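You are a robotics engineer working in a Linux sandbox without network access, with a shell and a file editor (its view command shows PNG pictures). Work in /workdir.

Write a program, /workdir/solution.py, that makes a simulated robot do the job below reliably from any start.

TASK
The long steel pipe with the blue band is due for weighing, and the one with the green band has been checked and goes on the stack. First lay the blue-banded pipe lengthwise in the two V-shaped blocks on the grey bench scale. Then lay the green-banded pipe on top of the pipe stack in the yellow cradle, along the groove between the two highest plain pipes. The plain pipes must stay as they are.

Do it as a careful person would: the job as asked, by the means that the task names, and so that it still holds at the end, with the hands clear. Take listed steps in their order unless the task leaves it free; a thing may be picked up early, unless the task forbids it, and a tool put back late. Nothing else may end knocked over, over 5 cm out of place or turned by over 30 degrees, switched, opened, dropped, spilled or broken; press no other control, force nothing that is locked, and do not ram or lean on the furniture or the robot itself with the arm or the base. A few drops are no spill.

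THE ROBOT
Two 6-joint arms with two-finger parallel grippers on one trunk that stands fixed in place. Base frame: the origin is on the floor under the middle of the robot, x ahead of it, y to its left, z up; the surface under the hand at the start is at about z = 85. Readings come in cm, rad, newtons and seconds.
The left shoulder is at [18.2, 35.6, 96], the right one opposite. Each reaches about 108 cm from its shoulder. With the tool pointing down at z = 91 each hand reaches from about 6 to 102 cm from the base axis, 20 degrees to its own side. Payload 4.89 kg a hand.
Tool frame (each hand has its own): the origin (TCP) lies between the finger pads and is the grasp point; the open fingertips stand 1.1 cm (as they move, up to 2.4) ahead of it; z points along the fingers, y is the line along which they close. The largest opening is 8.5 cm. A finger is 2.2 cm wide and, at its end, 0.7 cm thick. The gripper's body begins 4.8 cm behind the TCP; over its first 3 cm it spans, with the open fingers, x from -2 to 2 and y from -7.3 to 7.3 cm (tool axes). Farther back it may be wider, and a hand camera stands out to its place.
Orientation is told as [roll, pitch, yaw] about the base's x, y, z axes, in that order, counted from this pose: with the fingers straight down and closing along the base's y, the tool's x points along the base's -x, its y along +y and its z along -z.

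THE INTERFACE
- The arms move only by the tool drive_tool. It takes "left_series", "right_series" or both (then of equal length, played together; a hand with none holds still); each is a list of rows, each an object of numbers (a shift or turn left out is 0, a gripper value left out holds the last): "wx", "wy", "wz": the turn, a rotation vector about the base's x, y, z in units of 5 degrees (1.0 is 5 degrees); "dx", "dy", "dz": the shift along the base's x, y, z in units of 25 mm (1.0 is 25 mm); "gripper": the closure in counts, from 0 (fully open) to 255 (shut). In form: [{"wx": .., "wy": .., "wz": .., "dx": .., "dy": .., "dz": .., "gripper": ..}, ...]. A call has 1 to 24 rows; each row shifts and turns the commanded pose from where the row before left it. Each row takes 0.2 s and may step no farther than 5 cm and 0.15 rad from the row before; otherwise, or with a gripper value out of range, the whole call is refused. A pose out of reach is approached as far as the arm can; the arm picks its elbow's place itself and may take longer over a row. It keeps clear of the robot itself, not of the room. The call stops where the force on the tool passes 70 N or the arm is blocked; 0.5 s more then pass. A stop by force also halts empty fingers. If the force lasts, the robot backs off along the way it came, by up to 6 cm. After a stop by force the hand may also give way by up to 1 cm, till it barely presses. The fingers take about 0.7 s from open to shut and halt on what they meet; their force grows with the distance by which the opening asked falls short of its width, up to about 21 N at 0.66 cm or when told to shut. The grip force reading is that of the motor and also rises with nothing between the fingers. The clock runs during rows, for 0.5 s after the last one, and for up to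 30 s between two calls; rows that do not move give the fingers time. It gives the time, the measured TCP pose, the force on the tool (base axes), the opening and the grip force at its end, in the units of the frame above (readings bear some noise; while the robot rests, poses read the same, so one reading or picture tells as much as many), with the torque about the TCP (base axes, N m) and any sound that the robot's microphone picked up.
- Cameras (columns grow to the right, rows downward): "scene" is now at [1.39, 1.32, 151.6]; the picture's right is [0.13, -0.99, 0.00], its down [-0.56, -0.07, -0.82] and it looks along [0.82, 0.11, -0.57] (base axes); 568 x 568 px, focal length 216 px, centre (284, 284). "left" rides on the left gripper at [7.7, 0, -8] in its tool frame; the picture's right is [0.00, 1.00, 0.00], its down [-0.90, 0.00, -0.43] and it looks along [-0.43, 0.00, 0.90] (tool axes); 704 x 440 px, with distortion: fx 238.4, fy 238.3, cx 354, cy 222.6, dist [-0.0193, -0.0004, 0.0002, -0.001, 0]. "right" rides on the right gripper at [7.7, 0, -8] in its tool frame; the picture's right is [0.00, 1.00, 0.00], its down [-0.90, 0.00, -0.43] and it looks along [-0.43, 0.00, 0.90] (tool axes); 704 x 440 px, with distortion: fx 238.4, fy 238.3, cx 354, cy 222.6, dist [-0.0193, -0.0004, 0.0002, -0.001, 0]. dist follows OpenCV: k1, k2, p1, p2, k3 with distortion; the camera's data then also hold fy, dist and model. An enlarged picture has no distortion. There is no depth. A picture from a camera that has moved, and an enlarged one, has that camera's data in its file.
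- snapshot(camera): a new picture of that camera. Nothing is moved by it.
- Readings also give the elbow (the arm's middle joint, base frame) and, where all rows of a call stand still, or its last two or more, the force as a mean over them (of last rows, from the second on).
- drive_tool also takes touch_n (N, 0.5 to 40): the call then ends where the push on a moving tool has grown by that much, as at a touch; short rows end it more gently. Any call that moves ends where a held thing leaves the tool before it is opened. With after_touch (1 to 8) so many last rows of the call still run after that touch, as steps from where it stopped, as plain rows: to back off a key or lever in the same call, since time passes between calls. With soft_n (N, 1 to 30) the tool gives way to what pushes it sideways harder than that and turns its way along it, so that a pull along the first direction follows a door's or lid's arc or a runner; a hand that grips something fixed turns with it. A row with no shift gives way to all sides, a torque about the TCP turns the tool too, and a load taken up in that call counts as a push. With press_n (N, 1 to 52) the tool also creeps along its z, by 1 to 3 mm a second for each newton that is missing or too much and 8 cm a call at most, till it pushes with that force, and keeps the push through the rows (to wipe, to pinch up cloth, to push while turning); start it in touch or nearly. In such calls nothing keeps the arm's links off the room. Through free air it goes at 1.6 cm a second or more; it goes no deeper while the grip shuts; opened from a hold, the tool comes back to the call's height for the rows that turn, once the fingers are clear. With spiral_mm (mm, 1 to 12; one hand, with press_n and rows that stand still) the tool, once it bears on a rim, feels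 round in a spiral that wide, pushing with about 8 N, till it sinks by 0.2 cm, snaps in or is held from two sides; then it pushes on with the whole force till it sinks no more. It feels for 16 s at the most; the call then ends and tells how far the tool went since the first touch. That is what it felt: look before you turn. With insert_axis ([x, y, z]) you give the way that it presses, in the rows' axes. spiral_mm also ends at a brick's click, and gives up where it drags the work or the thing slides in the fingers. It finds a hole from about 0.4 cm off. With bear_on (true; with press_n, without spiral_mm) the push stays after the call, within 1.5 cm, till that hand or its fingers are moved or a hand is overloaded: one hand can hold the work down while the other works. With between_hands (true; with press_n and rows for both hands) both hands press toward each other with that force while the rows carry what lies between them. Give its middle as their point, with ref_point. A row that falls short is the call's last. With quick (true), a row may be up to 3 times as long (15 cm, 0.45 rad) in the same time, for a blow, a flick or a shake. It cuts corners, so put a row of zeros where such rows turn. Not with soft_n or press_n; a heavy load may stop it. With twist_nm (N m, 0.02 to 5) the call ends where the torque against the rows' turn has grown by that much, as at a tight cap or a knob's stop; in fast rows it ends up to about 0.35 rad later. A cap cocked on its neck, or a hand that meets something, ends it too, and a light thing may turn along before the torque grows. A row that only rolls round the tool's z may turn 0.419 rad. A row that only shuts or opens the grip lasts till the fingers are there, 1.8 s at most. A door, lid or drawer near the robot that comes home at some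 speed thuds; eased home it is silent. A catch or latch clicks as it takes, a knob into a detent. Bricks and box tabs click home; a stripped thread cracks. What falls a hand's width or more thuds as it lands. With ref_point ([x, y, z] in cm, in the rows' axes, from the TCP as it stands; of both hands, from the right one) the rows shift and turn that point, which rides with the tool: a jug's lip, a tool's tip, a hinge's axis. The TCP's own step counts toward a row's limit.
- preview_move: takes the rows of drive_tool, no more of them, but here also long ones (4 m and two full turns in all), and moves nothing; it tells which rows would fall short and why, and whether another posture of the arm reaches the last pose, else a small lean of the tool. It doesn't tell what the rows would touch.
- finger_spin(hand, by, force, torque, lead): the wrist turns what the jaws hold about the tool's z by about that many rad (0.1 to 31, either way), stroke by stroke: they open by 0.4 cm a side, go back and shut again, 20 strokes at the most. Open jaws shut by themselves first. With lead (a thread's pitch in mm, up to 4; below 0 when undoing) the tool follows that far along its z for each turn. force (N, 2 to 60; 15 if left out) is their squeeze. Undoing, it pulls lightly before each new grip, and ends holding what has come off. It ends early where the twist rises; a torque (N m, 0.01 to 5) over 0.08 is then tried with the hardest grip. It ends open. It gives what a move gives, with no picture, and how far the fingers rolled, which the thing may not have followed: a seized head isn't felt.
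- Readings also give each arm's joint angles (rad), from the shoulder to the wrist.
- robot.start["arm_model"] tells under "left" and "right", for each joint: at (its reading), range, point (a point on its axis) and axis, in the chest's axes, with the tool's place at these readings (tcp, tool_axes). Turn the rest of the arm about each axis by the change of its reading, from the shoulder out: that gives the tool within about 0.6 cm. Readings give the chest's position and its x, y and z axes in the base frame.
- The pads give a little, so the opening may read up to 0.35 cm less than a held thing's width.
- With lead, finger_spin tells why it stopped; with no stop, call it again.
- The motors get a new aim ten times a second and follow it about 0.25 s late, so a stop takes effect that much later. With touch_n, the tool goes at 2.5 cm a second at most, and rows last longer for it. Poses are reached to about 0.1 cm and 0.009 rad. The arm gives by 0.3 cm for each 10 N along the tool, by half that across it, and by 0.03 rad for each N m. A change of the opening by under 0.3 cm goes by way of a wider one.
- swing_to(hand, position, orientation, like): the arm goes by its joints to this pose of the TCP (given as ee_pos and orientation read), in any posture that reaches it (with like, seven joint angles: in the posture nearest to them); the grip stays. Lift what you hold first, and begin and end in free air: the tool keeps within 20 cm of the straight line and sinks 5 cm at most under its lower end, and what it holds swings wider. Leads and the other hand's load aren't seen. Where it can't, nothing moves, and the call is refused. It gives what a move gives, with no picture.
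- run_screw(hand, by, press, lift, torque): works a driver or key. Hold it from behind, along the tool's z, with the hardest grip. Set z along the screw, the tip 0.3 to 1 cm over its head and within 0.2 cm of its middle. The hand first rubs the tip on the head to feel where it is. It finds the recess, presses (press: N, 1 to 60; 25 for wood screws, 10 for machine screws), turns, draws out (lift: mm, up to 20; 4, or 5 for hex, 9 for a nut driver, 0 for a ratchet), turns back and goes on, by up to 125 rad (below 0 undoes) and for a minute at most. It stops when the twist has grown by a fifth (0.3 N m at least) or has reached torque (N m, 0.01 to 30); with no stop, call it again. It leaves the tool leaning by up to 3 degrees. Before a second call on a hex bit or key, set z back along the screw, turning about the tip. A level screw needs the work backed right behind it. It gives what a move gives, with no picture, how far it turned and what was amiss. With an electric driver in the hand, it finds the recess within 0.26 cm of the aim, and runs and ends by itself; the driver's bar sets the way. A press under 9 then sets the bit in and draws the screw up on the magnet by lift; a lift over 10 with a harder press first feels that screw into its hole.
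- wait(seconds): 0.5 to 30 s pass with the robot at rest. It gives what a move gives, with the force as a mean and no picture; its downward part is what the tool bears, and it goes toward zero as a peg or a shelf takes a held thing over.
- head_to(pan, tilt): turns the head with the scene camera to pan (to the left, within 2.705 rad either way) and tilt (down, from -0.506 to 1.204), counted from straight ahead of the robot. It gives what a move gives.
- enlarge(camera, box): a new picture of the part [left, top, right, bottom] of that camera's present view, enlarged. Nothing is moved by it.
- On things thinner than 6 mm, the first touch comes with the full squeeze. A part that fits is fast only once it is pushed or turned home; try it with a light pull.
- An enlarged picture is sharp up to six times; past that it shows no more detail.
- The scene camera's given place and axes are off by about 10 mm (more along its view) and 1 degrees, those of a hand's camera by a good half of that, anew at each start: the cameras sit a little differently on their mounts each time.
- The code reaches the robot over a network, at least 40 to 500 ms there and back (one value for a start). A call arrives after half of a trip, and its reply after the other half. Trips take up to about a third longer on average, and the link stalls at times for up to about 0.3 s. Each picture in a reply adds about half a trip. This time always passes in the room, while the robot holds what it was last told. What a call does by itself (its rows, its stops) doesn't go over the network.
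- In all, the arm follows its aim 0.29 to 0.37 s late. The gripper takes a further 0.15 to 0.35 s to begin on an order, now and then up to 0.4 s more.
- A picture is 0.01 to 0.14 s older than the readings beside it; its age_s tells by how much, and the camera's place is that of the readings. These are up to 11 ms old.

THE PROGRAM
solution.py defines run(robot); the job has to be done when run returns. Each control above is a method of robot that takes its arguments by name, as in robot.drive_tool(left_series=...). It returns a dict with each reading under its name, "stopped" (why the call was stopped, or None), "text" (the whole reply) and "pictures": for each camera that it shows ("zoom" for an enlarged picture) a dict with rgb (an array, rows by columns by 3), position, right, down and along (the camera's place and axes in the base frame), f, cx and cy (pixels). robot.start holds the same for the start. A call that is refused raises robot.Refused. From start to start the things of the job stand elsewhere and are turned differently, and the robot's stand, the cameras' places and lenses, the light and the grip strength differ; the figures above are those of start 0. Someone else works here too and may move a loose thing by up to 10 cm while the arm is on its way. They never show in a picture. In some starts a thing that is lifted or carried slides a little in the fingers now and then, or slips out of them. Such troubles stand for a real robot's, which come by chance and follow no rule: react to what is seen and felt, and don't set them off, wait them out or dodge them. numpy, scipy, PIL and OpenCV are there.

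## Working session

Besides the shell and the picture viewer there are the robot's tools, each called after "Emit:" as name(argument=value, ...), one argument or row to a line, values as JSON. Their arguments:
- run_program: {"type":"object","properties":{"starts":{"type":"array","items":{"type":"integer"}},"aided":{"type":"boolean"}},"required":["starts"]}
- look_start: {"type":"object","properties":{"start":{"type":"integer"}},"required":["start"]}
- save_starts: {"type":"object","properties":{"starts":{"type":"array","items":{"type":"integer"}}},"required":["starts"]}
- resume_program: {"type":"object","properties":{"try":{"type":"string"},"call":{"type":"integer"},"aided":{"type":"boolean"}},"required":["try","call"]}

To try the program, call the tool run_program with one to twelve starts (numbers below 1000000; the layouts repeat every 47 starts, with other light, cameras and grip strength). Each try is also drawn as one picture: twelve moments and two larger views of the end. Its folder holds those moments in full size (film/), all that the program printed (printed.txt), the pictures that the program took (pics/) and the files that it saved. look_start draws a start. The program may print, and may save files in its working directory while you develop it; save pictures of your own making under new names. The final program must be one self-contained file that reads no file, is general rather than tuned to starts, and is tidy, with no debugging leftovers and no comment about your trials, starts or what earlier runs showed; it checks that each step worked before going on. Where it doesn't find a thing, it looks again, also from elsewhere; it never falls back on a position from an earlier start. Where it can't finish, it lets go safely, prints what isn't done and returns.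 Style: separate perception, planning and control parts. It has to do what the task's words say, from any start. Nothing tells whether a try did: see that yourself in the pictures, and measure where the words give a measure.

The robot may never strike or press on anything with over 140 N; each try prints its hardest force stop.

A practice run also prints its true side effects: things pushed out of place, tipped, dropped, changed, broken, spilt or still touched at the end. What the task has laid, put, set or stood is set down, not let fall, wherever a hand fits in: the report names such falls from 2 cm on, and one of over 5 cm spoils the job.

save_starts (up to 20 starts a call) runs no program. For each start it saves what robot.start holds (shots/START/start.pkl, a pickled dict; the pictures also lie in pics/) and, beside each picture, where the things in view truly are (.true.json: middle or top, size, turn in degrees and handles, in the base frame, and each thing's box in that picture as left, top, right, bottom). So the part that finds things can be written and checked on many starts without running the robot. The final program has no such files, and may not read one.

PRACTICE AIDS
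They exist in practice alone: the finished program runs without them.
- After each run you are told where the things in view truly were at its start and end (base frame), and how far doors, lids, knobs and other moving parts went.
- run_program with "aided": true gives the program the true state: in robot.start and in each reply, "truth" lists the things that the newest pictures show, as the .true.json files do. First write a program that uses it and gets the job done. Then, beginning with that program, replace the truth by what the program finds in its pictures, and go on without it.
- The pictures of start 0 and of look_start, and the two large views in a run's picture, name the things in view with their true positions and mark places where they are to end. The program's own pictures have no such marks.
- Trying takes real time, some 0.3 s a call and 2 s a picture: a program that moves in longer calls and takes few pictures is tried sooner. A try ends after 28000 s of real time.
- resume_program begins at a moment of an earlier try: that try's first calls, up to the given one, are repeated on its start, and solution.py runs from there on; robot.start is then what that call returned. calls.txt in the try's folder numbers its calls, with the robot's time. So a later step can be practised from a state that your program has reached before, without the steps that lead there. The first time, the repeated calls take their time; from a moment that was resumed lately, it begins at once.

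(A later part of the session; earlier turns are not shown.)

```bash
cd /workdir; cat src/80_job.py
```

```text
# ======================================================================================
# The job
# ======================================================================================

def seat_in(pipe, line):
    """How far a pipe lies short of a line's centre, if it lies in that line."""
    ends = (pipe.line(np.array([-12.0, 12.0])) - line.centre) @ line.frame()
    return -ends[:, 0].mean() if (np.abs(ends) < [30, 1.4, 1.9]).all() else None


def rested(pipe, lines):
    """The pipe at the exact height of the level rest it is seen to lie on: one of some lines, or the bench."""
    heights = [line.centre[2] for line in lines if seat_in(pipe, line) is not None]
    if np.abs(pipe.line(np.array([-12.0, 12.0]))[:, 2] - BENCH_Z - PIPE_RADIUS).max() < 1.0:
        heights.append(BENCH_Z + PIPE_RADIUS)
    return Pipe(np.r_[pipe.centre[:2], heights[0]], unit(pipe.axis * [1, 1, 0])) if heights else pipe


class Job:
    def __init__(self, robot):
        self.body = Body(robot)
        self.eyes = Eyes(self.body)
        self.scale = self.gauge = self.cradle = None
        self.pipes = {"blue": None, "green": None}
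        self.lost = None

    def room(self, without=None):
        if None in (self.scale, self.gauge, self.cradle):
            return Eyes.BLIND_ROOM
        pipes = [pipe for colour, pipe in self.pipes.items() if colour != without]
        return furnish(self.scale, self.gauge, self.cradle).changed(pipes=pipes)

    def groove(self):
        return Pipe(self.cradle.world([0, 0, GROOVE_Z]), heading(self.cradle.yaw))

    def in_gauge(self):
        return Pipe(self.gauge.world([2, 0, GAUGE_Z]), heading(self.gauge.yaw))

    def vees(self):
        """The blue pipe's place: the middle of the V-blocks, or as near to it as things beyond the scale allow."""
        shorts = np.arange(0, 7.1, 0.25)
        poses = Pipe(self.scale.world(vector(-shorts, 0, VEE_Z)), np.tile(heading(self.scale.yaw), (len(shorts), 1)))
        free = Room(gauge=self.room().parts["gauge"]).pipe_gaps(poses).min(-1) > 0.5
        return Pipe(poses.centre[np.argmax(free)], poses.axis[0])

    def spot(self, x=47.0):
        return np.array([x, (self.gauge.origin[1] + self.cradle.origin[1]) / 2 - 3, BENCH_Z + PIPE_RADIUS])

    def find_fixtures(self):
        """Surveys the bench, from new places each time, till no fixture is missing; gives the last views."""
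        for shift, distance in (((0, 0, 0), 46), ((-16, -10, 0), 50), ((10, 0, 0), 55)):
            views = self.eyes.survey(Eyes.BLIND_ROOM, shift, distance)
            self.scale = self.scale or SCALE_LOOKS.find(views["right"], (35, 115), (-80, -10))
            self.gauge = self.gauge or GAUGE_LOOKS.find(views["right"], (55, 105), (-55, 5))
            self.cradle = self.cradle or CRADLE_LOOKS.find(views["left"], (55, 105), (15, 75))
            report(self)
            if None not in (self.scale, self.gauge, self.cradle):
                return views
        raise Trouble("the scale, the gauge or the cradle was not found")

    def find_all(self):
        views = self.find_fixtures()
        for colour, hand, likely in (("blue", "left", self.groove()), ("green", "right", self.in_gauge())):
            self.pipes[colour] = find_pipe(views[hand], colour, likely) or self.search(colour, likely)
            report(self, colour)
        return True

    def search(self, colour, likely):
        """Looks for a pipe from high up: first where it is likely to be, then over the rest of the bench."""
        other, views = self.pipes["blue" if colour == "green" else "green"], []
        room = self.room(colour).changed(unknown=BASE.boxes([(35, 110, -70, 60, 80, 108)]))
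        for x, y in (likely.centre[:2], likely.centre[:2], (52, 0), (60, -45), (62, 42), (85, -10), (85, -50), (38, -25)):
            views += self.eyes.look(room, np.array([x, y, 92.0]), np.pi / 4 * len(views), 48)
            pipe = find_pipe(views, colour, likely, other)
            log('SEARCH', len(views), pipe and pipe.centre)
            if pipe is not None:
                return pipe
        raise Trouble(f"the {colour} pipe was not found")

    def see_pipe(self, colour):
        """Looks at a pipe from near by, and again if it proves to lie elsewhere."""
        other = self.pipes["blue" if colour == "green" else "green"]
        for attempt in range(3):
            likely = self.pipes[colour]
            if self.lost == colour:
                likely = self.pipes[colour] = self.search(colour, likely)
            views = self.eyes.look(self.room(), likely.centre, course_of(likely)[3] + 0.3 * attempt, 34 + 3 * attempt)
            pipe = find_pipe(views, colour, likely, other)
            self.pipes[colour], self.lost = (likely, colour) if pipe is None else (pipe, None)
            report(self, colour)
            if pipe is not None and norm(pipe.centre - likely.centre) < 8:
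                self.pipes[colour] = rested(pipe, [self.groove(), self.in_gauge(), self.vees()])
                return self.pipes[colour]
        raise Trouble(f"the {colour} pipe was not found")

    def see_scale(self):
        for _ in range(2):
            if self.scale is None:
                self.find_fixtures()
            x, y, _ = self.scale.origin
            views = self.eyes.look(self.room(), self.scale.world([-2, -6, 90]), self.scale.yaw)
            self.scale = SCALE_LOOKS.find(views, (x - 14, x + 14), (y - 14, y + 14))
            report(self, 'scale')
            if self.scale is not None:
                return
        raise Trouble("the scale was not found")

    def perform(self, colour, move):
        log_move(colour, move)
        if not move.doable():
            raise Trouble(f"the arms cannot get at the {colour} pipe")
        hold, arms = Hold(self.body, move), self.body.arms
        goal = {hand: arms[hand].solve(*pose)[0] for hand, pose in hold.standoff().items()}
        self.body.travel(self.room(), {**dict.fromkeys(HANDS, Eyes.PARKED), **goal})
        try:
            hold.take()
            if len(move.grips) == 2:
                hold.carry()
            else:
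                hold.slide()
        except Trouble:
            self.lost = colour
            hold.put_down()
            raise
        finally:
            self.pipes[colour] = pipe_on(hold.course)
            hold.leave()

    def plan_carry(self, colour, *berths, keep_free=()):
        """A carry into the first berth that will do; a pipe that points at the robot is tried both ways round."""
        pipe = self.pipes[colour].facing([self.pipes[colour].centre[1] / 40, 1, 0])
        room = self.room(colour).changed(free=keep_free)
        axes = [pipe.axis] if abs(pipe.axis[1]) > 0.5 or abs(pipe.centre[1]) > 18 else [pipe.axis, -pipe.axis]
        return first_sound(plan_carry(self.body.arms, room, Pipe(pipe.centre, axis), berth) for berth in berths for axis in axes)

    def slide(self, colour, hand, corners, **options):
        self.perform(colour, plan_slide(self.body.arms, self.room(colour), hand, np.array(corners), **options))

    def slide_in_line(self, colour, hand, line, short, to_short):
        self.slide(colour, hand, [course_of(Pipe(line.at(-s), line.axis)) for s in (short, to_short)])

    def on_bench(self, colour):
        pipe = self.pipes[colour]
        return pipe.centre[2] < BENCH_Z + PIPE_RADIUS + 1 and abs(pipe.axis[1]) > 0.7 and abs(pipe.centre[1] - self.spot()[1]) < 18

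    def green_in_way(self):
        vees = self.vees()
        places = Pipe(np.array([vees.centre, vees.at(-8), self.spot()]), np.array([vees.axis, vees.axis, LEFT]))
        return Room(green=[self.pipes["green"]]).pipe_gaps(places).min() < 4

    def park_green(self):
        """Lays the green pipe on the bench, beyond the blue one's spot."""
        self.see_pipe("green")
        keep_free = [] if self.on_bench("blue") else [Pipe(self.spot(), LEFT)]
        self.perform("green", self.plan_carry("green", bench_berth(self.spot(self.cradle.origin[0] - 3)), keep_free=keep_free))
        self.see_pipe("green")

    def advance_blue(self):
        """Does the next step with the blue pipe; True once it lies in the V-blocks."""
        if self.lost == "green" or self.green_in_way() and not self.on_bench("green"):
            self.park_green()
        if self.lost == "blue":
            self.see_pipe("blue")
        if self.pipes["blue"].centre[1] < 25:
            self.see_scale()
        pipe, vees = self.see_pipe("blue"), self.vees()
        in_vees, in_groove = seat_in(pipe, vees), seat_in(pipe, self.groove())
        near_vee = (self.scale.world([NEAR_VEE, 0, VEE_Z]) - pipe.centre) @ pipe.facing(vees.axis).frame()
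        if in_vees is not None and abs(in_vees) < 1.2:
            return True
        if in_vees is not None and abs(in_vees) < 10:
            self.slide_in_line("blue", "right", vees, in_vees, 0)
        elif norm(near_vee[1:]) < 1.5 and 0 < near_vee[0] < PIPE_HALF and abs(pipe.axis @ vees.axis) > 0.9:
            self.slide("blue", "right", plan_ramp(pipe.facing(vees.axis), self.scale, vees), stations=(-19, -14), best_station=-18)
        elif in_groove is not None and in_groove < OVERHANG - 2:
            self.slide_in_line("blue", "left", self.groove(), in_groove, OVERHANG)
        elif self.on_bench("blue"):
            move = self.plan_carry("blue", vee_berth(self.scale), ramp_berth(self.scale))
            if not move.doable() and not self.on_bench("green"):
                self.park_green()
            else:
                self.perform("blue", move if move.doable() else self.plan_carry("blue", bench_berth(self.spot())))
        else:
            self.perform("blue", self.plan_carry("blue", bench_berth(self.spot())))
        return False

    def advance_green(self):
        """Does the next step with the green pipe; True once it lies on the stack."""
        in_groove = seat_in(self.see_pipe("green"), self.groove())
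        if in_groove is not None and abs(in_groove) < 1.2:
            return True
        if in_groove is not None:
            self.slide_in_line("green", "left", self.groove(), in_groove, 0)
        else:
            move = self.plan_carry("green", groove_berth(self.cradle)) if self.on_bench("green") else None
            self.perform("green", move if move and move.doable() else self.plan_carry("green", bench_berth(self.spot())))
        return False

    def repeat(self, step):
        """Does a step again and again till it reports its aim reached; gives up after some troubles."""
        troubles = 0
        for _ in range(18):
            try:
                if step():
                    return
            except Trouble as trouble:
                log('TROUBLE', trouble)
                troubles += 1
                if troubles > 4:
                    raise
                print(f"Looking again: {trouble}.")
        raise Trouble("the steps did not lead to the end")

    def rest(self):
        try:
            self.body.travel(self.room(), dict.fromkeys(HANDS, Eyes.PARKED))
        except Trouble as trouble:
            print(f"The arms stay where they are: {trouble}.")


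def run(robot):
    job = Job(robot)
    steps = [(job.find_all, "neither pipe has been laid"),
             (job.advance_blue, "the blue pipe is not on the scale and the green one is not on the stack"),
             (job.advance_green, "the green pipe is not on the stack"),
             (job.advance_blue, "the blue pipe was not seen to lie on the scale at the end")]
    for step, undone in steps:
        try:
            job.repeat(step)
        except Trouble as trouble:
            print(f"Not done: {undone}, because {trouble}.")
            break
    else:
        print("Done: the blue pipe lies in the scale's V-blocks and the green one on the stack.")
    job.rest()
```

```bash
cd /workdir; cat src/65_hold.py src/60_body.py
```

```text
class Hold:
    """One hand, or both, taking a pipe, leading it and leaving it."""

    def __init__(self, body, move):
        self.body, self.grips, self.corners = body, move.grips, move.corners.copy()
        self.torque = 2.9 if len(self.grips) == 2 else 1.8
        self.turned = dict.fromkeys(self.grips, 0.0)
        self.course, self.seats, self.passed = self.corners[0], {}, []

    def standoff(self):
        return {hand: grip.pose(self.corners[0], back=STANDOFF) for hand, grip in self.grips.items()}

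    def tool_z(self, hand):
        return self.body.pose(hand)[1][:, 2]

    def holders(self):
        return [hand for hand in self.grips if 6.5 < self.body.read(hand, "opening") and self.turned[hand]]

    def weight(self):
        return -sum(self.body.force(hand)[2] for hand in self.grips)

    def imbalance(self):
        """How far along the pipe its weight acts from where its centre is thought to be."""
        pipe = pipe_on(self.course)
        moment = sum(np.cross(self.body.pose(hand)[0] - pipe.centre, self.body.force(hand))
                     + 100 * self.body.read(hand, "wrist_torque") for hand in self.grips)
        return moment @ np.cross(UP, pipe.axis) / PIPE_WEIGHT

    # ---- taking ----

    def take(self):
        if not self.body.go_straight(self.standoff(), rest=2, gripper=0):
            raise Trouble("the hands did not get over the pipe")
        for hand in self.grips:
            self._straddle(hand)
        self.body.nudge(dict.fromkeys(self.grips, np.zeros(3)), count=5, gripper=255)
        if not all(6.9 < self.body.read(hand, "opening") < 8.2 for hand in self.grips):
            raise Trouble("the jaws did not shut on the pipe")
        for _ in range(3):
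            across = {hand: self.body.pose(hand)[1][:, 1] for hand in self.grips}
            pushes = {hand: self.body.force(hand) @ across[hand] for hand in self.grips}
            if max(map(abs, pushes.values())) < 4:
                break
            self.body.nudge({hand: 0.015 * pushes[hand] * across[hand] for hand in self.grips}, count=1, rest=2)
        self._anchor()
        self._twist(dict.fromkeys(self.grips, (14 + 2.2 * self.torque) * DEG), count=6)
        if not self._tighten(8):
            raise Trouble("the jaws did not jam on the pipe")

    def _straddle(self, hand):
        """Lowers the open hand till its palm touches, edging aside where a finger meets the pipe's flank."""
        body, before = self.body, np.inf
        seat, axes = self.grips[hand].pose(self.corners[0])
        for _ in range(7):
            left = (seat - body.pose(hand)[0]) @ axes[:, 2]
            strides = np.r_[np.full(int(max(left - 1.0, 0) / 0.5), 0.5), np.full(21, 0.17)]
            if body.send({hand: scaled(strides, np.r_[axes[:, 2], 0, 0, 0])}, touch_n=6):
                raise Trouble("the hand found no pipe")
            left, sideways = (seat - body.pose(hand)[0]) @ axes[:, 2], body.force(hand) @ axes[:, 1]
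            if left < 0.4 or left < 1.4 and abs(left - before) < 0.2:
                pressed = max(-body.force(hand) @ axes[:, 2], 0)
                body.nudge({hand: -(0.15 + 0.005 * pressed) * axes[:, 2]}, count=1, rest=2)
                return
            aside, before = 0.45 if left > 1.4 else 0.2, left
            body.nudge({hand: aside * np.sign(sideways) * axes[:, 1] - 0.4 * axes[:, 2]})
        raise Trouble("the fingers did not get round the pipe")

    def _anchor(self):
        """Takes the pipe's place from where the hands have found it, and notes where they sit on it."""
        start, points = self.corners[0], {hand: self.body.pose(hand)[0] for hand in self.grips}
        misses = [points[hand] + 0.15 * self.tool_z(hand) - grip.pose(start)[0] for hand, grip in self.grips.items()]
        stations = [grip.station for grip in self.grips.values()]
        slope = (misses[0] - misses[-1]) / (stations[0] - stations[-1]) if len(stations) == 2 else np.zeros(3)
        pipe = pipe_on(start)
        shift = course_of(Pipe(pipe.centre + misses[0] - stations[0] * slope, unit(pipe.axis + slope))) - start
        shift[3] = wrap(shift[3])
        self.corners[:len(stations)] += shift
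        self.seats = {hand: (point - start[:3]) @ course_axes(start) for hand, point in points.items()}

    def _twist(self, angles, count=1):
        turns = {hand: angle * np.sign(self.grips[hand].twist) * self.tool_z(hand) for hand, angle in angles.items()}
        self.body.nudge(turns=turns, count=count, rest=2)
        for hand, angle in angles.items():
            self.turned[hand] += angle

    def _lack(self, hand):
        return self.torque + np.sign(self.grips[hand].twist) * self.body.read(hand, "wrist_torque") @ self.tool_z(hand)

    def _tighten(self, tries, slack=0.7):
        """Turns each hand on, or back, till its jaws jam with about the wanted torque."""
        for _ in range(tries):
            lacks = {hand: self._lack(hand) for hand in self.grips}
            if all(-1 - slack < lack < slack for lack in lacks.values()):
                return True
            self._twist({hand: DEG * np.clip(lack * (1.6 if lack > 0 else 0.25), -1.5, 2.8) for hand, lack in lacks.items()})
        return False

    # ---- leading ----

    def _poses(self, course):
        axes = course_axes(course)
        return {hand: (course[..., :3] + apply(axes, seat), axes) for hand, seat in self.seats.items()}

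    def _misses(self, course):
        return {hand: point - self.body.pose(hand)[0] for hand, (point, _) in self._poses(course).items()}

    def _lead(self, there, speed, rest=0):
        """Leads the pipe on to a course.

        A jolt, as from a pipe that slides in the fingers, stops the arms and slackens the jam: they
        tighten it and go on. Two stops at one place mean that something is in the way.
        """
        stops = []
        while True:
            here = self.course
            ran = self.body.follow(lambda progress: self._poses(here + scaled(progress, there - here)), speed, 0.1, rest)
            way = np.linspace(here, there, 200)
            self.course = there if ran else way[np.argmin(sum(dot(miss, miss) for miss in self._misses(way).values()))]
            self._tighten(2, 1.2 if ran else 0.7)
            if len(self.holders()) < len(self.grips):
                raise Trouble("the pipe slipped out of a hand")
            if ran:
                return
            if len(stops) > 3 or stops and norm(self.course[:3] - stops[-1]) < 3:
                raise Trouble("the pipe's way is blocked")
            stops.append(self.course[:3])
            self._meet(0.6)

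    def _meet(self, within):
        """Makes up for the arms' sag, so that the pipe lies as planned."""
        axis = pipe_on(self.course).axis
        shifts = {hand: np.clip(miss - (miss @ axis) * axis, -1.5, 1.5) for hand, miss in self._misses(self.course).items()}
        if max(map(norm, shifts.values())) > within:
            self.body.nudge(shifts)

    @staticmethod
    def _raised(low, high, height):
        return low + (high - low) * min(height / (high[2] - low[2]), 1)

    def carry(self):
        """Tries the pipe's weight just off its rest, then brings it to its berth."""
        self.passed = [self.corners[0], self._raised(*self.corners[:2], 3.0)]
        self._lead(self.passed[-1], 0.8, rest=2)
        log('  LIFT', self.weight(), self.imbalance())
        if abs(self.weight() - PIPE_WEIGHT) > 15 or abs(self.imbalance()) > 4:
            raise Trouble("the pipe does not hang as it should")
        self._meet(0.5)
        for corner in self.corners[1:-1]:
            if norm(corner[:3] - self.course[:3]) > 0.7:
                self._lead(corner, 3.5)
                self.passed.append(corner)
        self._lay(self.corners[-1])

    def _lay(self, berth):
        self._meet(0.4)
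        self._lead(self._raised(berth, self.course, 1.8), 1.2, rest=2)
        if not self.settle(3.3):
            raise Trouble("the pipe found no support")
        self.course, self.passed = berth, []

    def slide(self):
        """Leads a pipe that stays on its rest, in short strides."""
        for corner in self.corners[1:]:
            for there in np.linspace(self.course, corner, int(norm(corner[:3] - self.course[:3]) / 5) + 2)[1:]:
                self._lead(there, 0.6, rest=2)
                self._tighten(2)
                if abs(sum(self.body.force(hand) for hand in self.grips) @ pipe_on(self.course).axis) > 42:
                    raise Trouble("the pipe sticks")
        way = unit(self.corners[-1, :3] - self.corners[-2, :3])
        self.body.nudge({hand: np.clip(miss @ way + 0.2, 0, 1.5) * way for hand, miss in self._misses(self.course).items()}, rest=2)
        self.settle(1.5)

    # ---- leaving ----

    def settle(self, depth, stride=0.6):
        """Gives way to the forces, and sinks, till the pipe's rest has taken it over."""
        axis, hands = pipe_on(self.course).axis, self.holders()
        floors = {hand: self.body.pose(hand)[0][2] - depth for hand in hands}
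        for _ in range(int(7 + depth / stride)):
            pushes = {hand: self.body.force(hand) - 0.6 * (self.body.force(hand) @ axis) * axis for hand in hands}
            if not hands or max(map(norm, pushes.values())) < 7 and self.weight() < 8:
                return True
            if any(self.body.pose(hand)[0][2] < floors[hand] for hand in hands):
                return False
            hanging = self.weight() > 20 * len(hands)
            gains = np.array([0.012, 0.012, 0.1 * stride if hanging else 0.04 * stride])
            self.body.nudge({hand: np.clip(gains * push, -stride, stride) for hand, push in pushes.items()}, count=1, rest=2)
        return self.weight() < 25

    def put_down(self):
        """Takes the pipe back the way it came if both hands hold it, else lowers it onto what is below."""
        try:
            if self.passed and len(self.holders()) == 2:
                for corner in self.passed[:0:-1]:
                    self._lead(corner, 2.5)
                return self._lay(self.passed[0])
        except Trouble as trouble:
            print(f"Putting the pipe down where it is: {trouble}.")
        self.settle(26, 1.6)

    def leave(self):
        """Turns back, opens and draws the hands away."""
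        if self.holders():
            self._twist({hand: -min(self.turned[hand], JAM_ANGLE + 3 * DEG) for hand in self.holders()}, count=4)
        self.body.nudge(dict.fromkeys(self.grips, np.zeros(3)), count=5, gripper=0)
        self.body.nudge({hand: -STANDOFF * self.tool_z(hand) for hand in self.grips}, count=7, rest=2)

# ======================================================================================
# Control
# ======================================================================================

class Body:
    """The robot's readings and its plain moves."""

    def __init__(self, robot):
        self.robot, self.state = robot, robot.start
        self.arms = {hand: Arm(hand, robot.start) for hand in HANDS}

    def read(self, hand, name):
        return np.array(self.state[f"{hand}_{name}"], float)

    def pose(self, hand):
        return self.read(hand, "ee_pos"), Rotation.from_euler("xyz", self.read(hand, "orientation")).as_matrix() @ TOOL_DOWN

    def joints(self, hand):
        return np.delete(self.read(hand, "joint angles"), 2)

    def force(self, hand):
        return self.read(hand, "force")

    def spheres(self, hand):
        return self.arms[hand].place(self.joints(hand))[2]

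    def send(self, steps, gripper=None, **options):
        """Plays, for each hand, rows of shift and turn; tells whether all of them ran in full."""
        for first in range(0, len(next(iter(steps.values()))), 24):
            series = {}
            for hand, rows in steps.items():
                units = rows[first:first + 24] / ([2.5] * 3 + [5 * DEG] * 3)
                series[f"{hand}_series"] = [dict(zip(("dx", "dy", "dz", "wx", "wy", "wz"), row)) for row in units.tolist()]
                if gripper is not None:
                    series[f"{hand}_series"][0]["gripper"] = gripper
            try:
                self.state = self.robot.drive_tool(**series, **options)
            except self.robot.Refused as refusal:
                raise Trouble(f"a move was refused ({refusal})") from refusal
            trace(self, steps, gripper, options)
            if self.state["stopped"] or "out of reach" in self.state["text"]:
                return False
        return True

    def nudge(self, shifts=None, turns=None, count=2, rest=0, **options):
        """Shifts and turns hands in a few equal rows, then rests for some more."""
        shifts, turns, none = shifts or {}, turns or {}, np.zeros(3)
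        share = np.r_[np.full(count, 1 / count), np.zeros(rest)][:, None]
        return self.send({hand: share * np.r_[shifts.get(hand, none), turns.get(hand, none)]
                          for hand in {**shifts, **turns}}, **options)

    def follow(self, poses_at, speed, spin, rest=0, **options):
        """Runs along poses_at(progress), from 0 to 1, with a soft start and end, at cm and rad a row."""
        def rows(progress):
            return {hand: np.c_[np.diff(points, axis=0), rotation_vector(axes[1:] @ np.swapaxes(axes[:-1], 1, 2))]
                    for hand, (points, axes) in poses_at(progress).items()}

        fine = np.linspace(0, 1, 201)
        effort = np.max([np.maximum(norm(r[:, :3]) / speed, norm(r[:, 3:]) / spin) for r in rows(fine).values()], axis=0)
        spent = np.r_[0, np.cumsum(effort + 1e-9)]
        count = int(np.ceil(spent[-1])) + 2
        pace = np.r_[np.minimum(np.minimum(np.arange(1, count + 1), np.arange(count, 0, -1)), 3), np.zeros(rest)]
        return self.send(rows(np.interp(np.r_[0, np.cumsum(pace)] / pace.sum() * spent[-1], spent, fine)), **options)

    def go_straight(self, goals, speed=3.0, **options):
        """Takes hands along straight lines to (point, axes)."""
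        starts = {hand: self.pose(hand) for hand in goals}

        def poses_at(progress):
            poses = {}
            for hand, (point, axes) in starts.items():
                turns = Rotation.from_rotvec(scaled(progress, rotation_vector(goals[hand][1] @ axes.T)))
                poses[hand] = point + scaled(progress, goals[hand][0] - point), turns.as_matrix() @ axes
            return poses

        return self.follow(poses_at, speed, 0.1, **options)

    def travel(self, room, goal):
        """Takes arms round what is in the room to the given joint angles."""
        route = plan_route(self.arms, room, {hand: self.joints(hand) for hand in HANDS}, goal)
        if route is None:
            raise Trouble("there is no free way for the arms")

        def poses_at(progress):
            return {hand: self.arms[hand].place(vector(*(np.interp(progress, np.linspace(0, 1, 4), column)
                                                         for column in corners.T)))[:2]
                    for hand, corners in route.items()}

        if not self.follow(poses_at, 4.2, 0.125, rest=2):
            raise Trouble("an arm was stopped on its way")
```

```bash
cd /workdir; cat src/38_site.py src/70_eyes.py src/35_route.py; cat t8.py
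```

```text
# ======================================================================================
# Planning: the fixtures, and the places where a pipe can lie
# ======================================================================================

BASE = Frame(np.zeros(3), 0.0)
BRUSH = 0.5  # The bench and the stack may be brushed by a fingertip, so they count as this much lower.
BENCH_BOXES = [(20, 130, -150, 150, 60, BENCH_Z - BRUSH)]
TRUNK_BOXES = [(-6, 3, -3.5, 3.5, 80, 145), (-10, 7, -9, 9, 143, 165)]
SCALE_BOXES = [(-17.3, 13.6, -19.2, 6.2, 80, 90.2), (-11.6, -8.6, -4.2, 4.2, 80, 94.2), (10.7, 13.6, -4.2, 4.2, 80, 94.2)]
GAUGE_BOXES = [
    (-25, 33, -5.3, 5.3, 80, 87), (-24, -11, -1.3, 1.3, 80, 88.5), (-1, 4, -9.6, -5, 80, 89.3),  # bed, rail, key
    (-11.5, -8.4, -4.2, 4.2, 80, 92.5), (15.7, 18.8, -4.2, 4.2, 80, 92.5),  # V-blocks
    (-26.5, -22.2, -4.6, 4.6, 80, 99.5), (25.6, 33, -5.2, 5.2, 80, 101), (25.6, 36, -8, 8, 101, 112),  # anvil, stop, display
    (33.1, 41, -21, -11, 80, 112), (10, 14, 8.5, 15.5, 80, 92.8), (8, 18.5, 18.5, 48.5, 80, 91.3),  # bottle, stamp, caps
    (-30, 12, -75, -44, 80, 87), (-14, 14, -62, -46, 80, 96), (12, 40, -75, -44, 80, 110)]  # deburring machine
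CRADLE_BOXES = [(x - 2.5, x + 2.5, y - 2.3, y + 2.3, 80, 97) for x in (-14, 14) for y in (-17.4, 17.4)]
GROOVE_Z, GAUGE_Z, VEE_Z, NEAR_VEE, OVERHANG = 110.9, 94.4, 96.1, -10.1, 13.5


def furnish(scale, gauge, cradle):
    plain = [Pipe(cradle.world(centre) - BRUSH * UP, heading(cradle.yaw)) for centre in STACK_FACE]
    return Room(bench=BASE.boxes(BENCH_BOXES), trunk=BASE.boxes(TRUNK_BOXES), scale=scale.boxes(SCALE_BOXES),
                gauge=gauge.boxes(GAUGE_BOXES), cradle=cradle.boxes(CRADLE_BOXES) + plain)


@dataclass
class Berth:
    """A range of pipe poses to choose from, by three numbers within bounds.

    choose() gives their courses, with the axis pointing from the right hand to the left, and their costs.
    """
    support: str
    bounds: list
    choose: callable


def bench_berth(spot):
    def choose(x, y, yaw):
        cost = 0.003 * (x - spot[0]) ** 2 + 0.002 * (y - spot[1]) ** 2 + 2 * (yaw - np.pi / 2) ** 2
        return vector(x, y, BENCH_Z + PIPE_RADIUS, yaw, 0), cost

    return Berth("bench", [(38, 84), (spot[1] - 15, spot[1] + 15), (55 * DEG, 125 * DEG)], choose)


def groove_berth(cradle):
    """In the groove, the near end standing out so that the right hand can hold it."""
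    def choose(short, *_):
        return vector(*cradle.world(vector(-short, 0, GROOVE_Z)).T, cradle.yaw, 0), 0.04 * (short - OVERHANG) ** 2

    return Berth("cradle", [(0, OVERHANG + 1), (0, 0), (0, 0)], choose)


def vee_berth(scale):
    """In both V-blocks, perhaps a little short of their middle."""
    def choose(short, *_):
        return vector(*scale.world(vector(-short, 0, VEE_Z)).T, scale.yaw + np.pi, 0), 0.2 * short

    return Berth("scale", [(0, 7), (0, 0), (0, 0)], choose)


def ramp_berth(scale):
    """The far part in the near V-block and the near end on the bench."""
    def choose(short, skew, _):
        rise = np.arcsin((VEE_Z + 0.3 - BENCH_Z - PIPE_RADIUS) / (PIPE_HALF + short))
        centre = scale.world([NEAR_VEE, 0, VEE_Z + 0.3]) - scaled(short, heading(scale.yaw + skew, rise))
        return vector(*centre.T, scale.yaw + skew + np.pi, -rise), 0.05 * short + 20 * skew ** 2

    return Berth("scale", [(6, 17), (-15 * DEG, 5 * DEG), (0, 0)], choose)


class Eyes:
    """Takes the hand cameras to where they see things, and finds the things."""

    PARKED = np.array([-0.9, -0.3, 1.5, 1.2, 1.571, -0.9])
    BLIND_ROOM = Room(trunk=BASE.boxes(TRUNK_BOXES), bench=BASE.boxes(BENCH_BOXES + [(45, 130, -90, 90, 80, 116)]))
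    SURVEY_TARGETS = {"left": (68, 36, 97), "right": (70, -38, 88)}
    SURVEY_WAYS = [((0.75, 0, -1), 0), ((0.1, 0.55, -1), 1.4), ((-0.1, 0, -1), 0), ((0.1, -0.55, -1), -1.4)]

    def __init__(self, body):
        self.body = body
        self.mounts = dict.fromkeys(HANDS, np.zeros(6))

    def snap(self, hand):
        picture = self.body.robot.snapshot(camera=hand)["pictures"][hand]
        links = len(Arm.LINK_RADII)
        spheres = [self.body.spheres(arm)[:links if arm == hand else None] for arm in HANDS]
        keep(hand, picture, spheres)
        return View(picture, spheres).correct(self.mounts[hand])

    def aim(self, room, hand, goal, target, direction, distance, yaws):
        """Joint angles for a look, given where the other arm is or is going."""
        other = HANDS[hand == "left"]
        spheres = self.body.arms[other].place(goal.get(other, self.body.joints(other)))[2]
        return plan_look(self.body.arms[hand], room, self.body.joints(hand), spheres,
                         np.array(target, float), unit(np.array(direction, float)), distance, yaws)

    def survey(self, room, shift=(0, 0, 0), distance=46):
        """Views of each half of the bench from four sides; they also tell how the cameras sit."""
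        views = {hand: [] for hand in HANDS}
        for direction, yaw in self.SURVEY_WAYS:
            goal = {}
            for hand in reversed(HANDS):
                mirror = self.body.arms[hand].mirror
                joints = self.aim(room, hand, goal, self.SURVEY_TARGETS[hand] + mirror * shift,
                                  mirror * direction, distance, [mirror[1] * yaw])
                goal.update({} if joints is None else {hand: joints})
            self.body.travel(room, goal)
            for hand in goal:
                views[hand].append(self.snap(hand))
        for hand in HANDS:
            if not self.mounts[hand].any():
                mount, spots = find_mount(views[hand])
                self.mounts[hand] = mount * (spots > 30)
                log('mount', hand, mount[:3], mount[3:] / DEG, spots)
            for view in views[hand]:
                view.correct(self.mounts[hand])
        return views

    def look(self, room, target, yaw, distance=34):
        """Two views, from either side, of something that lies along that yaw."""
        hand = "left" if target[1] > 22 else "right"
        goal, views = {HANDS[hand == "left"]: self.PARKED}, []
        for side in (0.4, -0.4):
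            joints = self.aim(room, hand, goal, target, side * heading(yaw + np.pi / 2) + 0.1 * AHEAD - UP,
                              distance, [yaw + np.pi / 2, yaw - np.pi / 2])
            if joints is not None:
                self.body.travel(room, {**goal, hand: joints})
                goal = {}
                views.append(self.snap(hand))
        return views

def shortfall(value, wanted):
    return np.maximum(wanted - value, 0)


def polyline(corners, count):
    """Count samples on each leg of a path whose corners lie along the last axis but one."""
    steps = (np.arange(1, count + 1) / count)[:, None]
    legs = [corners[..., i, None, :] * (1 - steps) + corners[..., i + 1, None, :] * steps
            for i in range(corners.shape[-2] - 1)]
    return np.concatenate([corners[..., :1, :]] + legs, axis=-2)


def plan_route(arms, room, now, goal):
    """Corners of a free path in joint space, for both arms; those without a goal stay."""
    movers = list(goal)
    ends = {hand: (now[hand], goal.get(hand, now[hand])) for hand in HANDS}
    span = np.array([0.7, 0.9, 0.8, 0.8, 0.4, 0.8] * len(movers))

    def corners(detours):
        paths = {}
        for hand, (first, last) in ends.items():
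            bulge = detours[:, 6 * movers.index(hand):][:, :6] if hand in goal else 0 * detours[:, :6]
            low, high = arms[hand].low + [0, 0, 0.3, 0, 3.4, 0], arms[hand].high - [0, 0, 0.1, 0, 0.3, 0]
            vias = [np.clip(first + t * (last - first) + bulge, np.minimum(low, first), high) for t in (0.2, 0.8)]
            paths[hand] = np.stack(np.broadcast_arrays(first, *vias, last), axis=-2)
        return paths

    def crowding(detours):
        spheres = {hand: arms[hand].place(polyline(path, 8))[2] for hand, path in corners(detours).items()}
        checks = [(gap_between(*spheres.values()), 2.0)]
        checks += [(gaps, 3.0) for hand in movers for gaps in room.arm_gaps(spheres[hand])]
        return sum(shortfall(gaps, np.minimum(margin, gaps[:, [0, -1]].min(-1) - 0.2)[:, None]).max(-1)
                   for gaps, margin in checks)

    detour = np.zeros(len(span))
    if crowding(detour[None])[0] > 0:
        detour, _ = minimise(lambda rows: 5 * crowding(rows) + norm(rows), -span, span, size=40, rounds=20)
        if crowding(detour[None])[0] > 0.5:
            return None
    return {hand: path[0] for hand, path in corners(detour[None]).items() if hand in goal}


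def plan_look(arm, room, joints, other, target, direction, distance, yaws=None):
    """Joint angles at which the hand camera sees the target from about that way and distance.

    With yaws, the picture's upward side faces about one of them.
    """
    def poses(rows):
        sway_x, sway_y, yaw, stretch = rows.T
        sight = unit(direction + vector(sway_x, sway_y, 0))
        side = unit(np.cross(heading(yaw), sight))
        axes = np.stack([np.cross(side, sight), side, sight], axis=-1) @ turn(1, CLEAR_SIGHT)
        camera = target - scaled(distance * stretch, sight)
        return camera, sight, arm.solve(camera - axes @ CAMERA_PLACE, axes)

    def cost(rows):
        camera, sight, (angles, slack) = poses(rows)
        spheres = arm.place(angles)[2]
        offset = other - camera[:, None]
        depth = np.clip(dot(offset, sight[:, None]), 0, distance)
        in_sight = shortfall(norm(offset - depth[..., None] * sight[:, None]) - Arm.RADII, 0.45 * depth).max(-1)
        faults = shortfall(slack, 2) + shortfall(room.arm_gaps(spheres).min(0), 4) + shortfall(gap_between(spheres, other), 3)
        askew = 0 if yaws is None else np.abs(wrap(rows[:, 2, None] - np.array(yaws))).min(-1)
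        return (20 * faults + 0.2 * in_sight + 12 * dot(rows[:, :2], rows[:, :2]) + 8 * (rows[:, 3] - 1) ** 2
                + askew ** 2 + 0.1 * np.abs(angles - joints).max(-1))

    best, least = minimise(cost, [-1.2, -1.2, -np.pi, 0.8], [1.2, 1.2, np.pi, 1.9], size=50, rounds=30)
    return poses(best[None])[2][0][0] if least < 25 else None

exec(open('t3.py').read().split("if __name__")[0]); exec(open('dbg.py').read())
scale,gauge,cradle,blue,green=site(40); room=furnish(scale,gauge,cradle)
spot=np.array([47,2.]); green=green.facing([-1,1,0]); BED_Z=87
r=room.changed(b=[blue,Pipe(np.r_[spot,88.8],LEFT)])
for SYAW,SX,SY in ((112*DEG,7,0),(108*DEG,6.5,1),(115*DEG,6.5,1)):
    t0=time.time(); c=plan_swing(green,gauge); m=plan_slide(arms,r,'right',c,(17,19),19); show('swing',m,t0)
    explain(r,m.grips,m.corners,2); print(pipe_on(c[-1]).line(np.array([-21.75,21.75])))
    t0=time.time(); m=plan_carry(arms,r,pipe_on(c[-1]),bench_berth([73,2])); show('park',m,t0)
    t0=time.time(); m=plan_carry(arms,room,pipe_on(c[-1]),bench_berth(spot)); show('T3',m,t0)
```

```bash
cd /workdir; cat src/25_find.py src/30_arm.py; cat dev.py
```

```text
def peaks(places, scores, count, apart):
    """The best places, each some way from the others."""
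    found = []
    while len(found) < count and scores.max() > 0:
        found.append(places[np.argmax(scores)])
        scores = np.where(norm(places - found[-1]) < apart, 0, scores)
    return found


def pipe_skin(view, pipe, stations, shares, radius=PIPE_RADIUS):
    """Points on the side of pipes that a view sees; shares run from -1 to 1 between the two flanks."""
    side, top = (pipe.frame()[:, None, :, i] for i in (1, 2))
    offset = (view.origin - pipe.centre)[:, None]
    bearing = np.arctan2(dot(offset, top), dot(offset, side))
    horizon = np.arccos(PIPE_RADIUS / np.maximum(np.hypot(dot(offset, top), dot(offset, side)), 5))
    stations, shares = grid(stations, shares).T
    angle = bearing + shares * horizon
    return pipe.line(stations) + radius * (scaled(np.cos(angle), side) + scaled(np.sin(angle), top))


def outline_match(view, pipe):
    """How well a view shows the flanks and rims of pipe poses."""
    flanks = [pipe_skin(view, pipe, np.linspace(-20, 20, 11), [-1, 1], PIPE_RADIUS + step) for step in (-0.3, 0.3)]
    edges, axis = view.contrast(*flanks).mean(-1), pipe.axis[:, None]
    for sign in (-1, 1):
        open_end = sign * dot((view.origin - pipe.centre)[:, None], axis) > PIPE_HALF
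        rim = pipe_skin(view, pipe, [sign * PIPE_HALF], np.linspace(-0.7, 0.7, 5))
        rim = np.where(open_end[..., None], 2 * pipe.line([sign * PIPE_HALF]) - rim, rim)
        sight = unit(rim - view.origin)
        outwards = 0.3 * unit(axis - scaled(dot(axis, sight), sight))
        edges += 0.2 * view.contrast(rim - outwards, rim + outwards).mean(-1)
    return edges


def pipe_match(view, pipe, colour):
    """How well pipe poses, band ahead, agree with a view: for the band, the steel and the outline."""
    def tone(name, stations):
        return view.sample(view.tones[name], pipe_skin(view, pipe, stations, [-0.75, -0.4, 0, 0.4, 0.75])).mean(-1)

    band = tone(colour, BAND_STATION + np.array([-0.8, 0, 0.8])) - tone(colour, BAND_STATION + np.array([-1.7, 1.7]))
    return vector(band, tone("steel", np.r_[np.linspace(-21, 15, 8), 20.5]), outline_match(view, pipe))


def find_pipe(views, colour, likely, other=None):
    """The pipe with this band, its axis pointing to the band; None unless two views show it well."""
    def pipes(rows):
        axis = heading(rows[:, 3], rows[:, 4])
        return Pipe(rows[:, :3] - BAND_STATION * axis, axis)

    def cost(rows):
        pipe = pipes(rows)
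        sunk = shortfall(pipe.centre[:, 2] - PIPE_HALF * np.abs(pipe.axis[:, 2]), BENCH_Z + PIPE_RADIUS - 0.8)
        merged = shortfall(Room(other=[other]).gaps(pipe.line(np.linspace(-18, 18, 7)), PIPE_RADIUS), -1).max(-1)
        return sunk + merged - sum(pipe_match(view, pipe, colour) for view in views) @ [1.5, 0.7, 2.0]

    def fit(seed, reach, rounds):
        return minimise(cost, np.subtract(seed, reach), np.add(seed, reach), size=40, rounds=rounds)

    spots = grid(np.arange(20, 120, 2.0), np.arange(-80, 80, 2.0), np.arange(89, 116, 2.0))
    votes = sum(view.sample(cv2.blur(view.tones[colour], (9, 9)), spots) for view in views)
    fits = [fit([*seed, 0, 0], [5, 5, 5, np.pi, 0.4], 25) for seed in peaks(spots, votes, 4, 7.0)]
    for axis in (likely.axis, -likely.axis):
        seed = [*likely.centre + BAND_STATION * axis, np.arctan2(axis[1], axis[0]), np.arcsin(axis[2])]
        fits.append(fit(seed, [3, 3, 1.5, 0.1, 0.05], 20))
    pipe = pipes(fit(min(fits, key=lambda found: found[1])[0], [1.5, 1.5, 1.5, 0.1, 0.1], 40)[0][None])
    band, steel, edges = np.sort(np.concatenate([pipe_match(view, pipe, colour) for view in views]).T)
    find_pipe.last = band, steel, edges
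    return Pipe(pipe.centre[0], pipe.axis[0]) if band[-1] > 0.55 and steel[-2] > 0.35 and edges[-2] > 0.25 else None


class Pattern:
    """A fixture's looks in its own frame: patches of some paint, straight edges and the centres of pipes in it."""

    def __init__(self, patches, edges, least, pipes=(), trust=1.0):
        self.least, self.pipes, self.trust = least, np.reshape(pipes, (-1, 3)), trust
        self.patches = [(tone, weight, np.array(points, float)) for tone, weight, points in patches]
        points = np.concatenate([np.linspace(first, last, 8)[1:-1] for first, last in edges])
        across = np.repeat([0.3 * unit(np.cross(UP, np.subtract(last, first))) for first, last in edges], 6, axis=0)
        self.edges = points - across, points + across

    def match(self, view, rows, blur=1):
        """The agreement of the paint and, in a sharp view, of the edges at rows of x, y and yaw."""
        def placed(points):
            return rows[:, None] * [1, 1, 0] + points @ turn(2, -rows[:, 2])

        paint = sum(weight * view.sample(cv2.blur(view.tones[tone], (blur, blur)) if blur > 1 else view.tones[tone],
                                         placed(points)).mean(-1) for tone, weight, points in self.patches)
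        if blur > 1:
            return vector(paint, 0)
        edges = view.contrast(*map(placed, self.edges)).mean(-1)
        if len(self.pipes):
            pipes = Pipe(placed(self.pipes).reshape(-1, 3), np.repeat(heading(rows[:, 2]), len(self.pipes), axis=0))
            edges += 2 * outline_match(view, pipes).reshape(len(rows), -1).mean(-1)
        return vector(paint, edges)

    def find(self, views, xs, ys):
        places = grid(np.arange(*xs, 1.25), np.arange(*ys, 1.25), np.linspace(-0.36, 0.36, 9))
        votes = np.concatenate([sum(self.match(view, part, 5)[:, 0] for view in views)
                                for part in np.array_split(places, 4)])
        reach = np.array([4, 4, 0.4])
        fits = [minimise(lambda rows: -sum(self.match(view, rows) for view in views) @ [self.trust, 2.0],
                         seed - reach, seed + reach, size=40, rounds=35) for seed in peaks(places, votes, 2, 4.0)]
        if not fits:
            return None
        best = min(fits, key=lambda fit: fit[1])[0]
        scores = np.concatenate([self.match(view, best[None]) for view in views])
        self.last = scores.T
        return Frame(best * [1, 1, 0], best[2]) if (scores.max(0) > self.least).all() else None


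def outline(x0, x1, y0, y1, z):
    corners = [(x0, y1, z), (x0, y0, z), (x1, y0, z), (x1, y1, z)]
    return list(zip(corners, corners[1:] + corners[:1]))


def disc(x, y, z, radius):
    return np.array([x, y, z]) + radius * heading(np.arange(6) * np.pi / 3)


SCALE_LOOKS = Pattern(
    patches=[("yellow", 0.5, disc(-14.5, -12.5, 89.8, 0.9)), ("yellow", -0.5, disc(-14.5, -12.5, 89.8, 1.9)),
             ("green", 0.5, disc(-14.5, -16.5, 89.8, 0.9)), ("green", -0.5, disc(-14.5, -16.5, 89.8, 1.9))],
    edges=outline(-11.5, 13.5, -19, 6, 90.2), least=(0.55, 0.15))
GAUGE_LOOKS = Pattern(
    patches=[("enamel", 1.0, grid(np.linspace(-24, 30, 7), [-4.3, 4.3], [87])),
             ("enamel", -0.7, grid([-24, -16, -8, 12, 20, 28], [-7.5, 7.5], [86])),
             ("green", 0.4, disc(1.5, -7.5, 88.5, 0.4))],
    edges=[((x, y, 87), (x + 29, y, 87)) for x in (-27, 5) for y in (-5.5, 5.5)] + [((-25, -6.5, 87), (-25, 6.5, 87))]
    + outline(-0.9, 4.1, -9.4, -5.5, 87.8)[:3],
    least=(0.5, 0.15), trust=0.3)
CRADLE_LOOKS = Pattern(
    patches=[("yellow", 1.0, grid([-15.7, -12.3, 12.3, 15.7], [-18.7, -17.2, 17.2, 18.7], [85.5])),
             ("yellow", -1.0, grid([-17.5, -10.5, 10.5, 17.5], [-18.7, 18.7], [85.5]))],
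    edges=[edge for x in (-14, 14) for y in (-1, 1) for edge in outline(x - 2.5, x + 2.5, 19.4 * y, 16.6 * y, 85.5)[:3]],
    pipes=STACK_FACE, least=(0.05, 1.0))

# ======================================================================================
# Planning: the arms and the room they have
# ======================================================================================

class Arm:
    """Closed-form kinematics of one arm, elbow up, and the spheres that wrap it."""

    UPPER, FORE, SHOULDER_OFFSET, WRIST_OFFSET, WRIST, TOOL = 42.5, 39.2, 13.8, 13.4, 10.0, 24.2
    LINK_RADII = [8.0, 7.0, 6.0, 6.0, 7.0, 6.0, 4.8, 4.8, 4.8, 5.5, 5.5, 6.0, 6.0]
    GRIPPER = np.array([[0, 0, -18.5, 4.5], [0, 0, -13.5, 4.2], [0, 0, -9.0, 3.9], [7.9, 0, -8.6, 2.6],
                        [0, 5.3, -7.0, 2.2], [0, -5.3, -7.0, 2.2], [0, 5.5, -4.3, 2.0], [0, -5.5, -4.3, 2.0],
                        [0, 4.8, -1.3, 1.2], [0, -4.8, -1.3, 1.2]]
                       + [[x, y, 0.7, 0.45] for x in (-0.7, 0.7) for y in (-4.6, 4.6)])
    RADII = np.r_[LINK_RADII, GRIPPER[:, 3]]
    INNER, OUTER, COARSE = slice(0, 5), slice(11, 19), slice(1, 21)

    def __init__(self, hand, start):
        model = start["arm_model"][hand]
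        self.mirror = np.array([1.0, 1.0 if hand == "right" else -1.0, 1.0])
        self.base = (np.array(model["point"][0]) + start["chest position"]) * self.mirror
        self.low, self.high = np.delete(model["range"], 2, axis=0).T

    def solve(self, point, axes):
        """Joint angles for tool poses, and how far (about cm) these lie inside the arm's reach."""
        axes = axes * np.outer(self.mirror, self.mirror)
        x, z = axes[..., 0], axes[..., 2]
        wrist = point * self.mirror - self.TOOL * z - self.base
        radius = np.hypot(wrist[..., 0], wrist[..., 1])
        q1 = np.arctan2(wrist[..., 1], wrist[..., 0]) - np.arcsin(np.minimum(self.WRIST_OFFSET / radius, 1))
        out, side = heading(q1), heading(q1 + np.pi / 2)
        q5 = np.arccos(np.clip(dot(z, side), -1, 1))
        droop = np.arctan2(-dot(z, out), -z[..., 2])
        link = heading(q1, -droop)
        far, high = dot(wrist - self.WRIST * link, out), (wrist - self.WRIST * link)[..., 2]
        span = np.hypot(far, high)
        bend = np.clip((span ** 2 - self.UPPER ** 2 - self.FORE ** 2) / (2 * self.UPPER * self.FORE), -1, 1)
        q3 = np.arccos(bend)
        q2 = np.arctan2(far, high) - np.arctan2(self.FORE * np.sin(q3), self.UPPER + self.FORE * bend)
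        q4 = (q2 + q3 - droop - self.low[3]) % (2 * np.pi) + self.low[3]
        q6 = np.arctan2(-dot(x, np.cross(z, link)), -dot(x, link))
        joints = vector(q1, q2, q3, q4, q5, q6)
        to_stops = np.minimum(joints - self.low, self.high - joints)
        to_stops[..., 2] = self.high[2] - q3
        slack = vector(self.UPPER + self.FORE - span, 15 * to_stops.min(-1),
                       radius - self.WRIST_OFFSET - 4, 15 * (np.sin(q5) - 0.3))
        return joints, slack.min(-1)

    def place(self, joints):
        """Tool point, tool axes and sphere centres at these joint angles."""
        q1, q2, q3, q4, q5, q6 = np.moveaxis(joints, -1, 0)
        side = heading(q1 + np.pi / 2)
        elbow = self.base + self.UPPER * heading(q1, np.pi / 2 - q2)
        first = elbow + self.FORE * heading(q1, np.pi / 2 - q2 - q3)
        link = heading(q1, q4 - q2 - q3)
        second = first + self.WRIST_OFFSET * side
        third = second + self.WRIST * link
        z = scaled(np.sin(q5), heading(q1, q4 - q2 - q3 - np.pi / 2)) + scaled(np.cos(q5), side)
        x = -scaled(np.cos(q6), link) - scaled(np.sin(q6), np.cross(z, link))
        axes = np.stack([x, np.cross(z, x), z], axis=-1) * np.outer(self.mirror, self.mirror)
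        point = (third + self.TOOL * z) * self.mirror
        links = [self.base + 0 * side]
        links += [self.base + self.SHOULDER_OFFSET * side + t * (elbow - self.base) for t in (0, 0.33, 0.67, 1)]
        links += [elbow + t * (first - elbow) for t in (0, 0.25, 0.5, 0.75, 1)]
        links += [(first + second) / 2, second, third]
        gripper = point[..., None, :] + self.GRIPPER[:, :3] @ np.swapaxes(axes, -1, -2)
        return point, axes, np.concatenate([np.stack(links, axis=-2) * self.mirror, gripper], axis=-2)


def gap_between(spheres, others, part=Arm.COARSE, other_part=Arm.COARSE):
    """The least gap between some spheres of one arm and some of another, or of the same one."""
    a, b = spheres[..., part, :].astype(np.float32), others[..., other_part, :].astype(np.float32)
    squares = dot(a, a)[..., None] + dot(b, b)[..., None, :] - 2 * a @ np.swapaxes(b, -1, -2)
    gaps = np.sqrt(np.maximum(squares, 0)) - np.float32(Arm.RADII[part, None] + Arm.RADII[other_part])
    return gaps.min(axis=(-1, -2))


class Room:
    """What the arms and a carried pipe keep clear of: named lists of boxes and pipes."""

    FAR = 6.0

    def __init__(self, **parts):
        self.parts = parts
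        self.things = [thing for part in parts.values() for thing in part if thing is not None]

    def changed(self, **parts):
        return Room(**{**self.parts, **parts})

    def gaps(self, centres, radii):
        """The gap of each sphere to the nearest thing, up to FAR."""
        shape = centres.shape[:-1]
        radii = np.broadcast_to(radii, shape).astype(np.float32).ravel()
        points = np.ascontiguousarray(centres.reshape(-1, 3).T, np.float32)
        low, high = points - radii - self.FAR, points + radii + self.FAR
        gaps = np.full(len(radii), self.FAR, np.float32)
        for thing in self.things:
            middle, axes, half = thing.extent()
            least, most = np.float32([middle - np.abs(axes) @ half, middle + np.abs(axes) @ half])
            near = np.flatnonzero((low[2] < most[2]) & (low[1] < most[1]) & (high[1] > least[1])
                                  & (low[0] < most[0]) & (high[0] > least[0]))
            local = np.abs(axes.T @ (points[:, near] - middle[:, None]))
            if isinstance(thing, Pipe):
                local, half = np.array([local[0], np.hypot(local[1], local[2])]), half[:2]
            beyond = local - half[:, None]
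            distance = np.sqrt((np.maximum(beyond, 0) ** 2).sum(0)) + np.minimum(beyond.max(0), 0)
            gaps[near] = np.minimum(gaps[near], distance - radii[near])
        return gaps.reshape(shape)

    def arm_gaps(self, spheres):
        """The least gaps of an arm to each part of the room, and to itself."""
        to_parts = [Room(part=part).gaps(spheres[..., 2:, :], Arm.RADII[2:]).min(-1) for part in self.parts.values()]
        return np.array(to_parts + [gap_between(spheres, spheres, Arm.INNER, Arm.OUTER)])

    def pipe_gaps(self, pipe):
        """The gaps at points all over a pipe: along its length and round both rims."""
        ring = PIPE_RADIUS * np.roll(heading(np.arange(8) * np.pi / 4), 1, axis=-1)
        points = np.r_[scaled(np.linspace(-18, 18, 13), AHEAD), ring + PIPE_HALF * AHEAD, ring - PIPE_HALF * AHEAD]
        return self.gaps(pipe.centre[..., None, :] + points @ np.swapaxes(pipe.frame(), -1, -2),
                         np.r_[np.full(13, PIPE_RADIUS), np.zeros(16)])

import pickle, time as _time
_LOG=open('log.txt','w'); _KEEP=[]; _T={}; _B=[None]
def log(*a):
    _LOG.write(' '.join(str(np.round(v,2).tolist()) if isinstance(v,(np.ndarray,float,np.floating)) else str(v) for v in a)+'\n'); _LOG.flush()
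def _truth(state):
    for t in state.get('truth',[]): _T[t['name']]=t
def trace(body,steps,gripper,options):
    import inspect
    s=body.state; _truth(s); _B[0]=body
    names=[f.function for f in inspect.stack()[2:6] if f.function not in('nudge','follow','send','perform','advance_blue','advance_green')]
    if 'travel' in names and not s['stopped'] and 'out of reach' not in s['text']: return
    parts=[]
    for h in steps:
        p,ax=body.pose(h); parts.append('%s %s F%s T%.1f o%.2f'%(h[0].upper(),' '.join('%.1f'%v for v in p),np.round(body.force(h)).astype(int).tolist(),body.read(h,'wrist_torque')@ax[:,2],body.read(h,'opening')))
    near=[t for n,t in _T.items() if 'marked' in n]; p=body.pose(list(steps)[0])[0]
    near=min(near,key=lambda t:norm(np.array(t['centre'])-p)) if near else None
    log('  %.0f'%s['time'],'/'.join(names[:2]),*parts,'|',near and near['centre'],(s['stopped'] or '')[:70],'OOR' if 'out of reach' in s['text'] else '')
def keep(hand,picture,spheres):
    p=dict(picture); p['rgb']=cv2.imencode('.png',p['rgb'])[1]
    pickle.dump((hand,p,spheres,dict(_T),_B[0].state['time']),open('view%03d.pkl'%len(_KEEP),'wb')); _KEEP.append(0)
def report(job,what=None):
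    for c,p in job.pipes.items():
        t=_T.get(c+'-marked steel pipe')
        if what==c: log('SEE v%d'%len(_KEEP),c,np.array([x[-2:] for x in find_pipe.last]).round(1),*(('NONE',) if job.lost==c else (p.centre,course_of(p)[3:5]/DEG,'err',t and p.centre-t['centre'])))
    for n in('scale','gauge','cradle'):
        f=getattr(job,n)
        if what in(None,n): log('SEE v%d'%len(_KEEP),n,*(('NONE',) if f is None else (f.origin[:2],f.yaw/DEG)),_T.get('scale cradle',{}).get('top') if n=='scale' else '')
def log_move(colour,m):
    f,u=search.last
    log('MOVE',colour,'f%.2f u%.1f'%(m.faults,u[0]),*['%s s%.0f l%.0f p%.0f f%d t%d'%(h[0],g.station,g.lean/DEG,g.pitch/DEG,g.flip>0,g.twist>0) for h,g in m.grips.items()],'goal',m.corners[-1]/[1,1,1,DEG,DEG,DEG],'z',m.corners[:,2])
```

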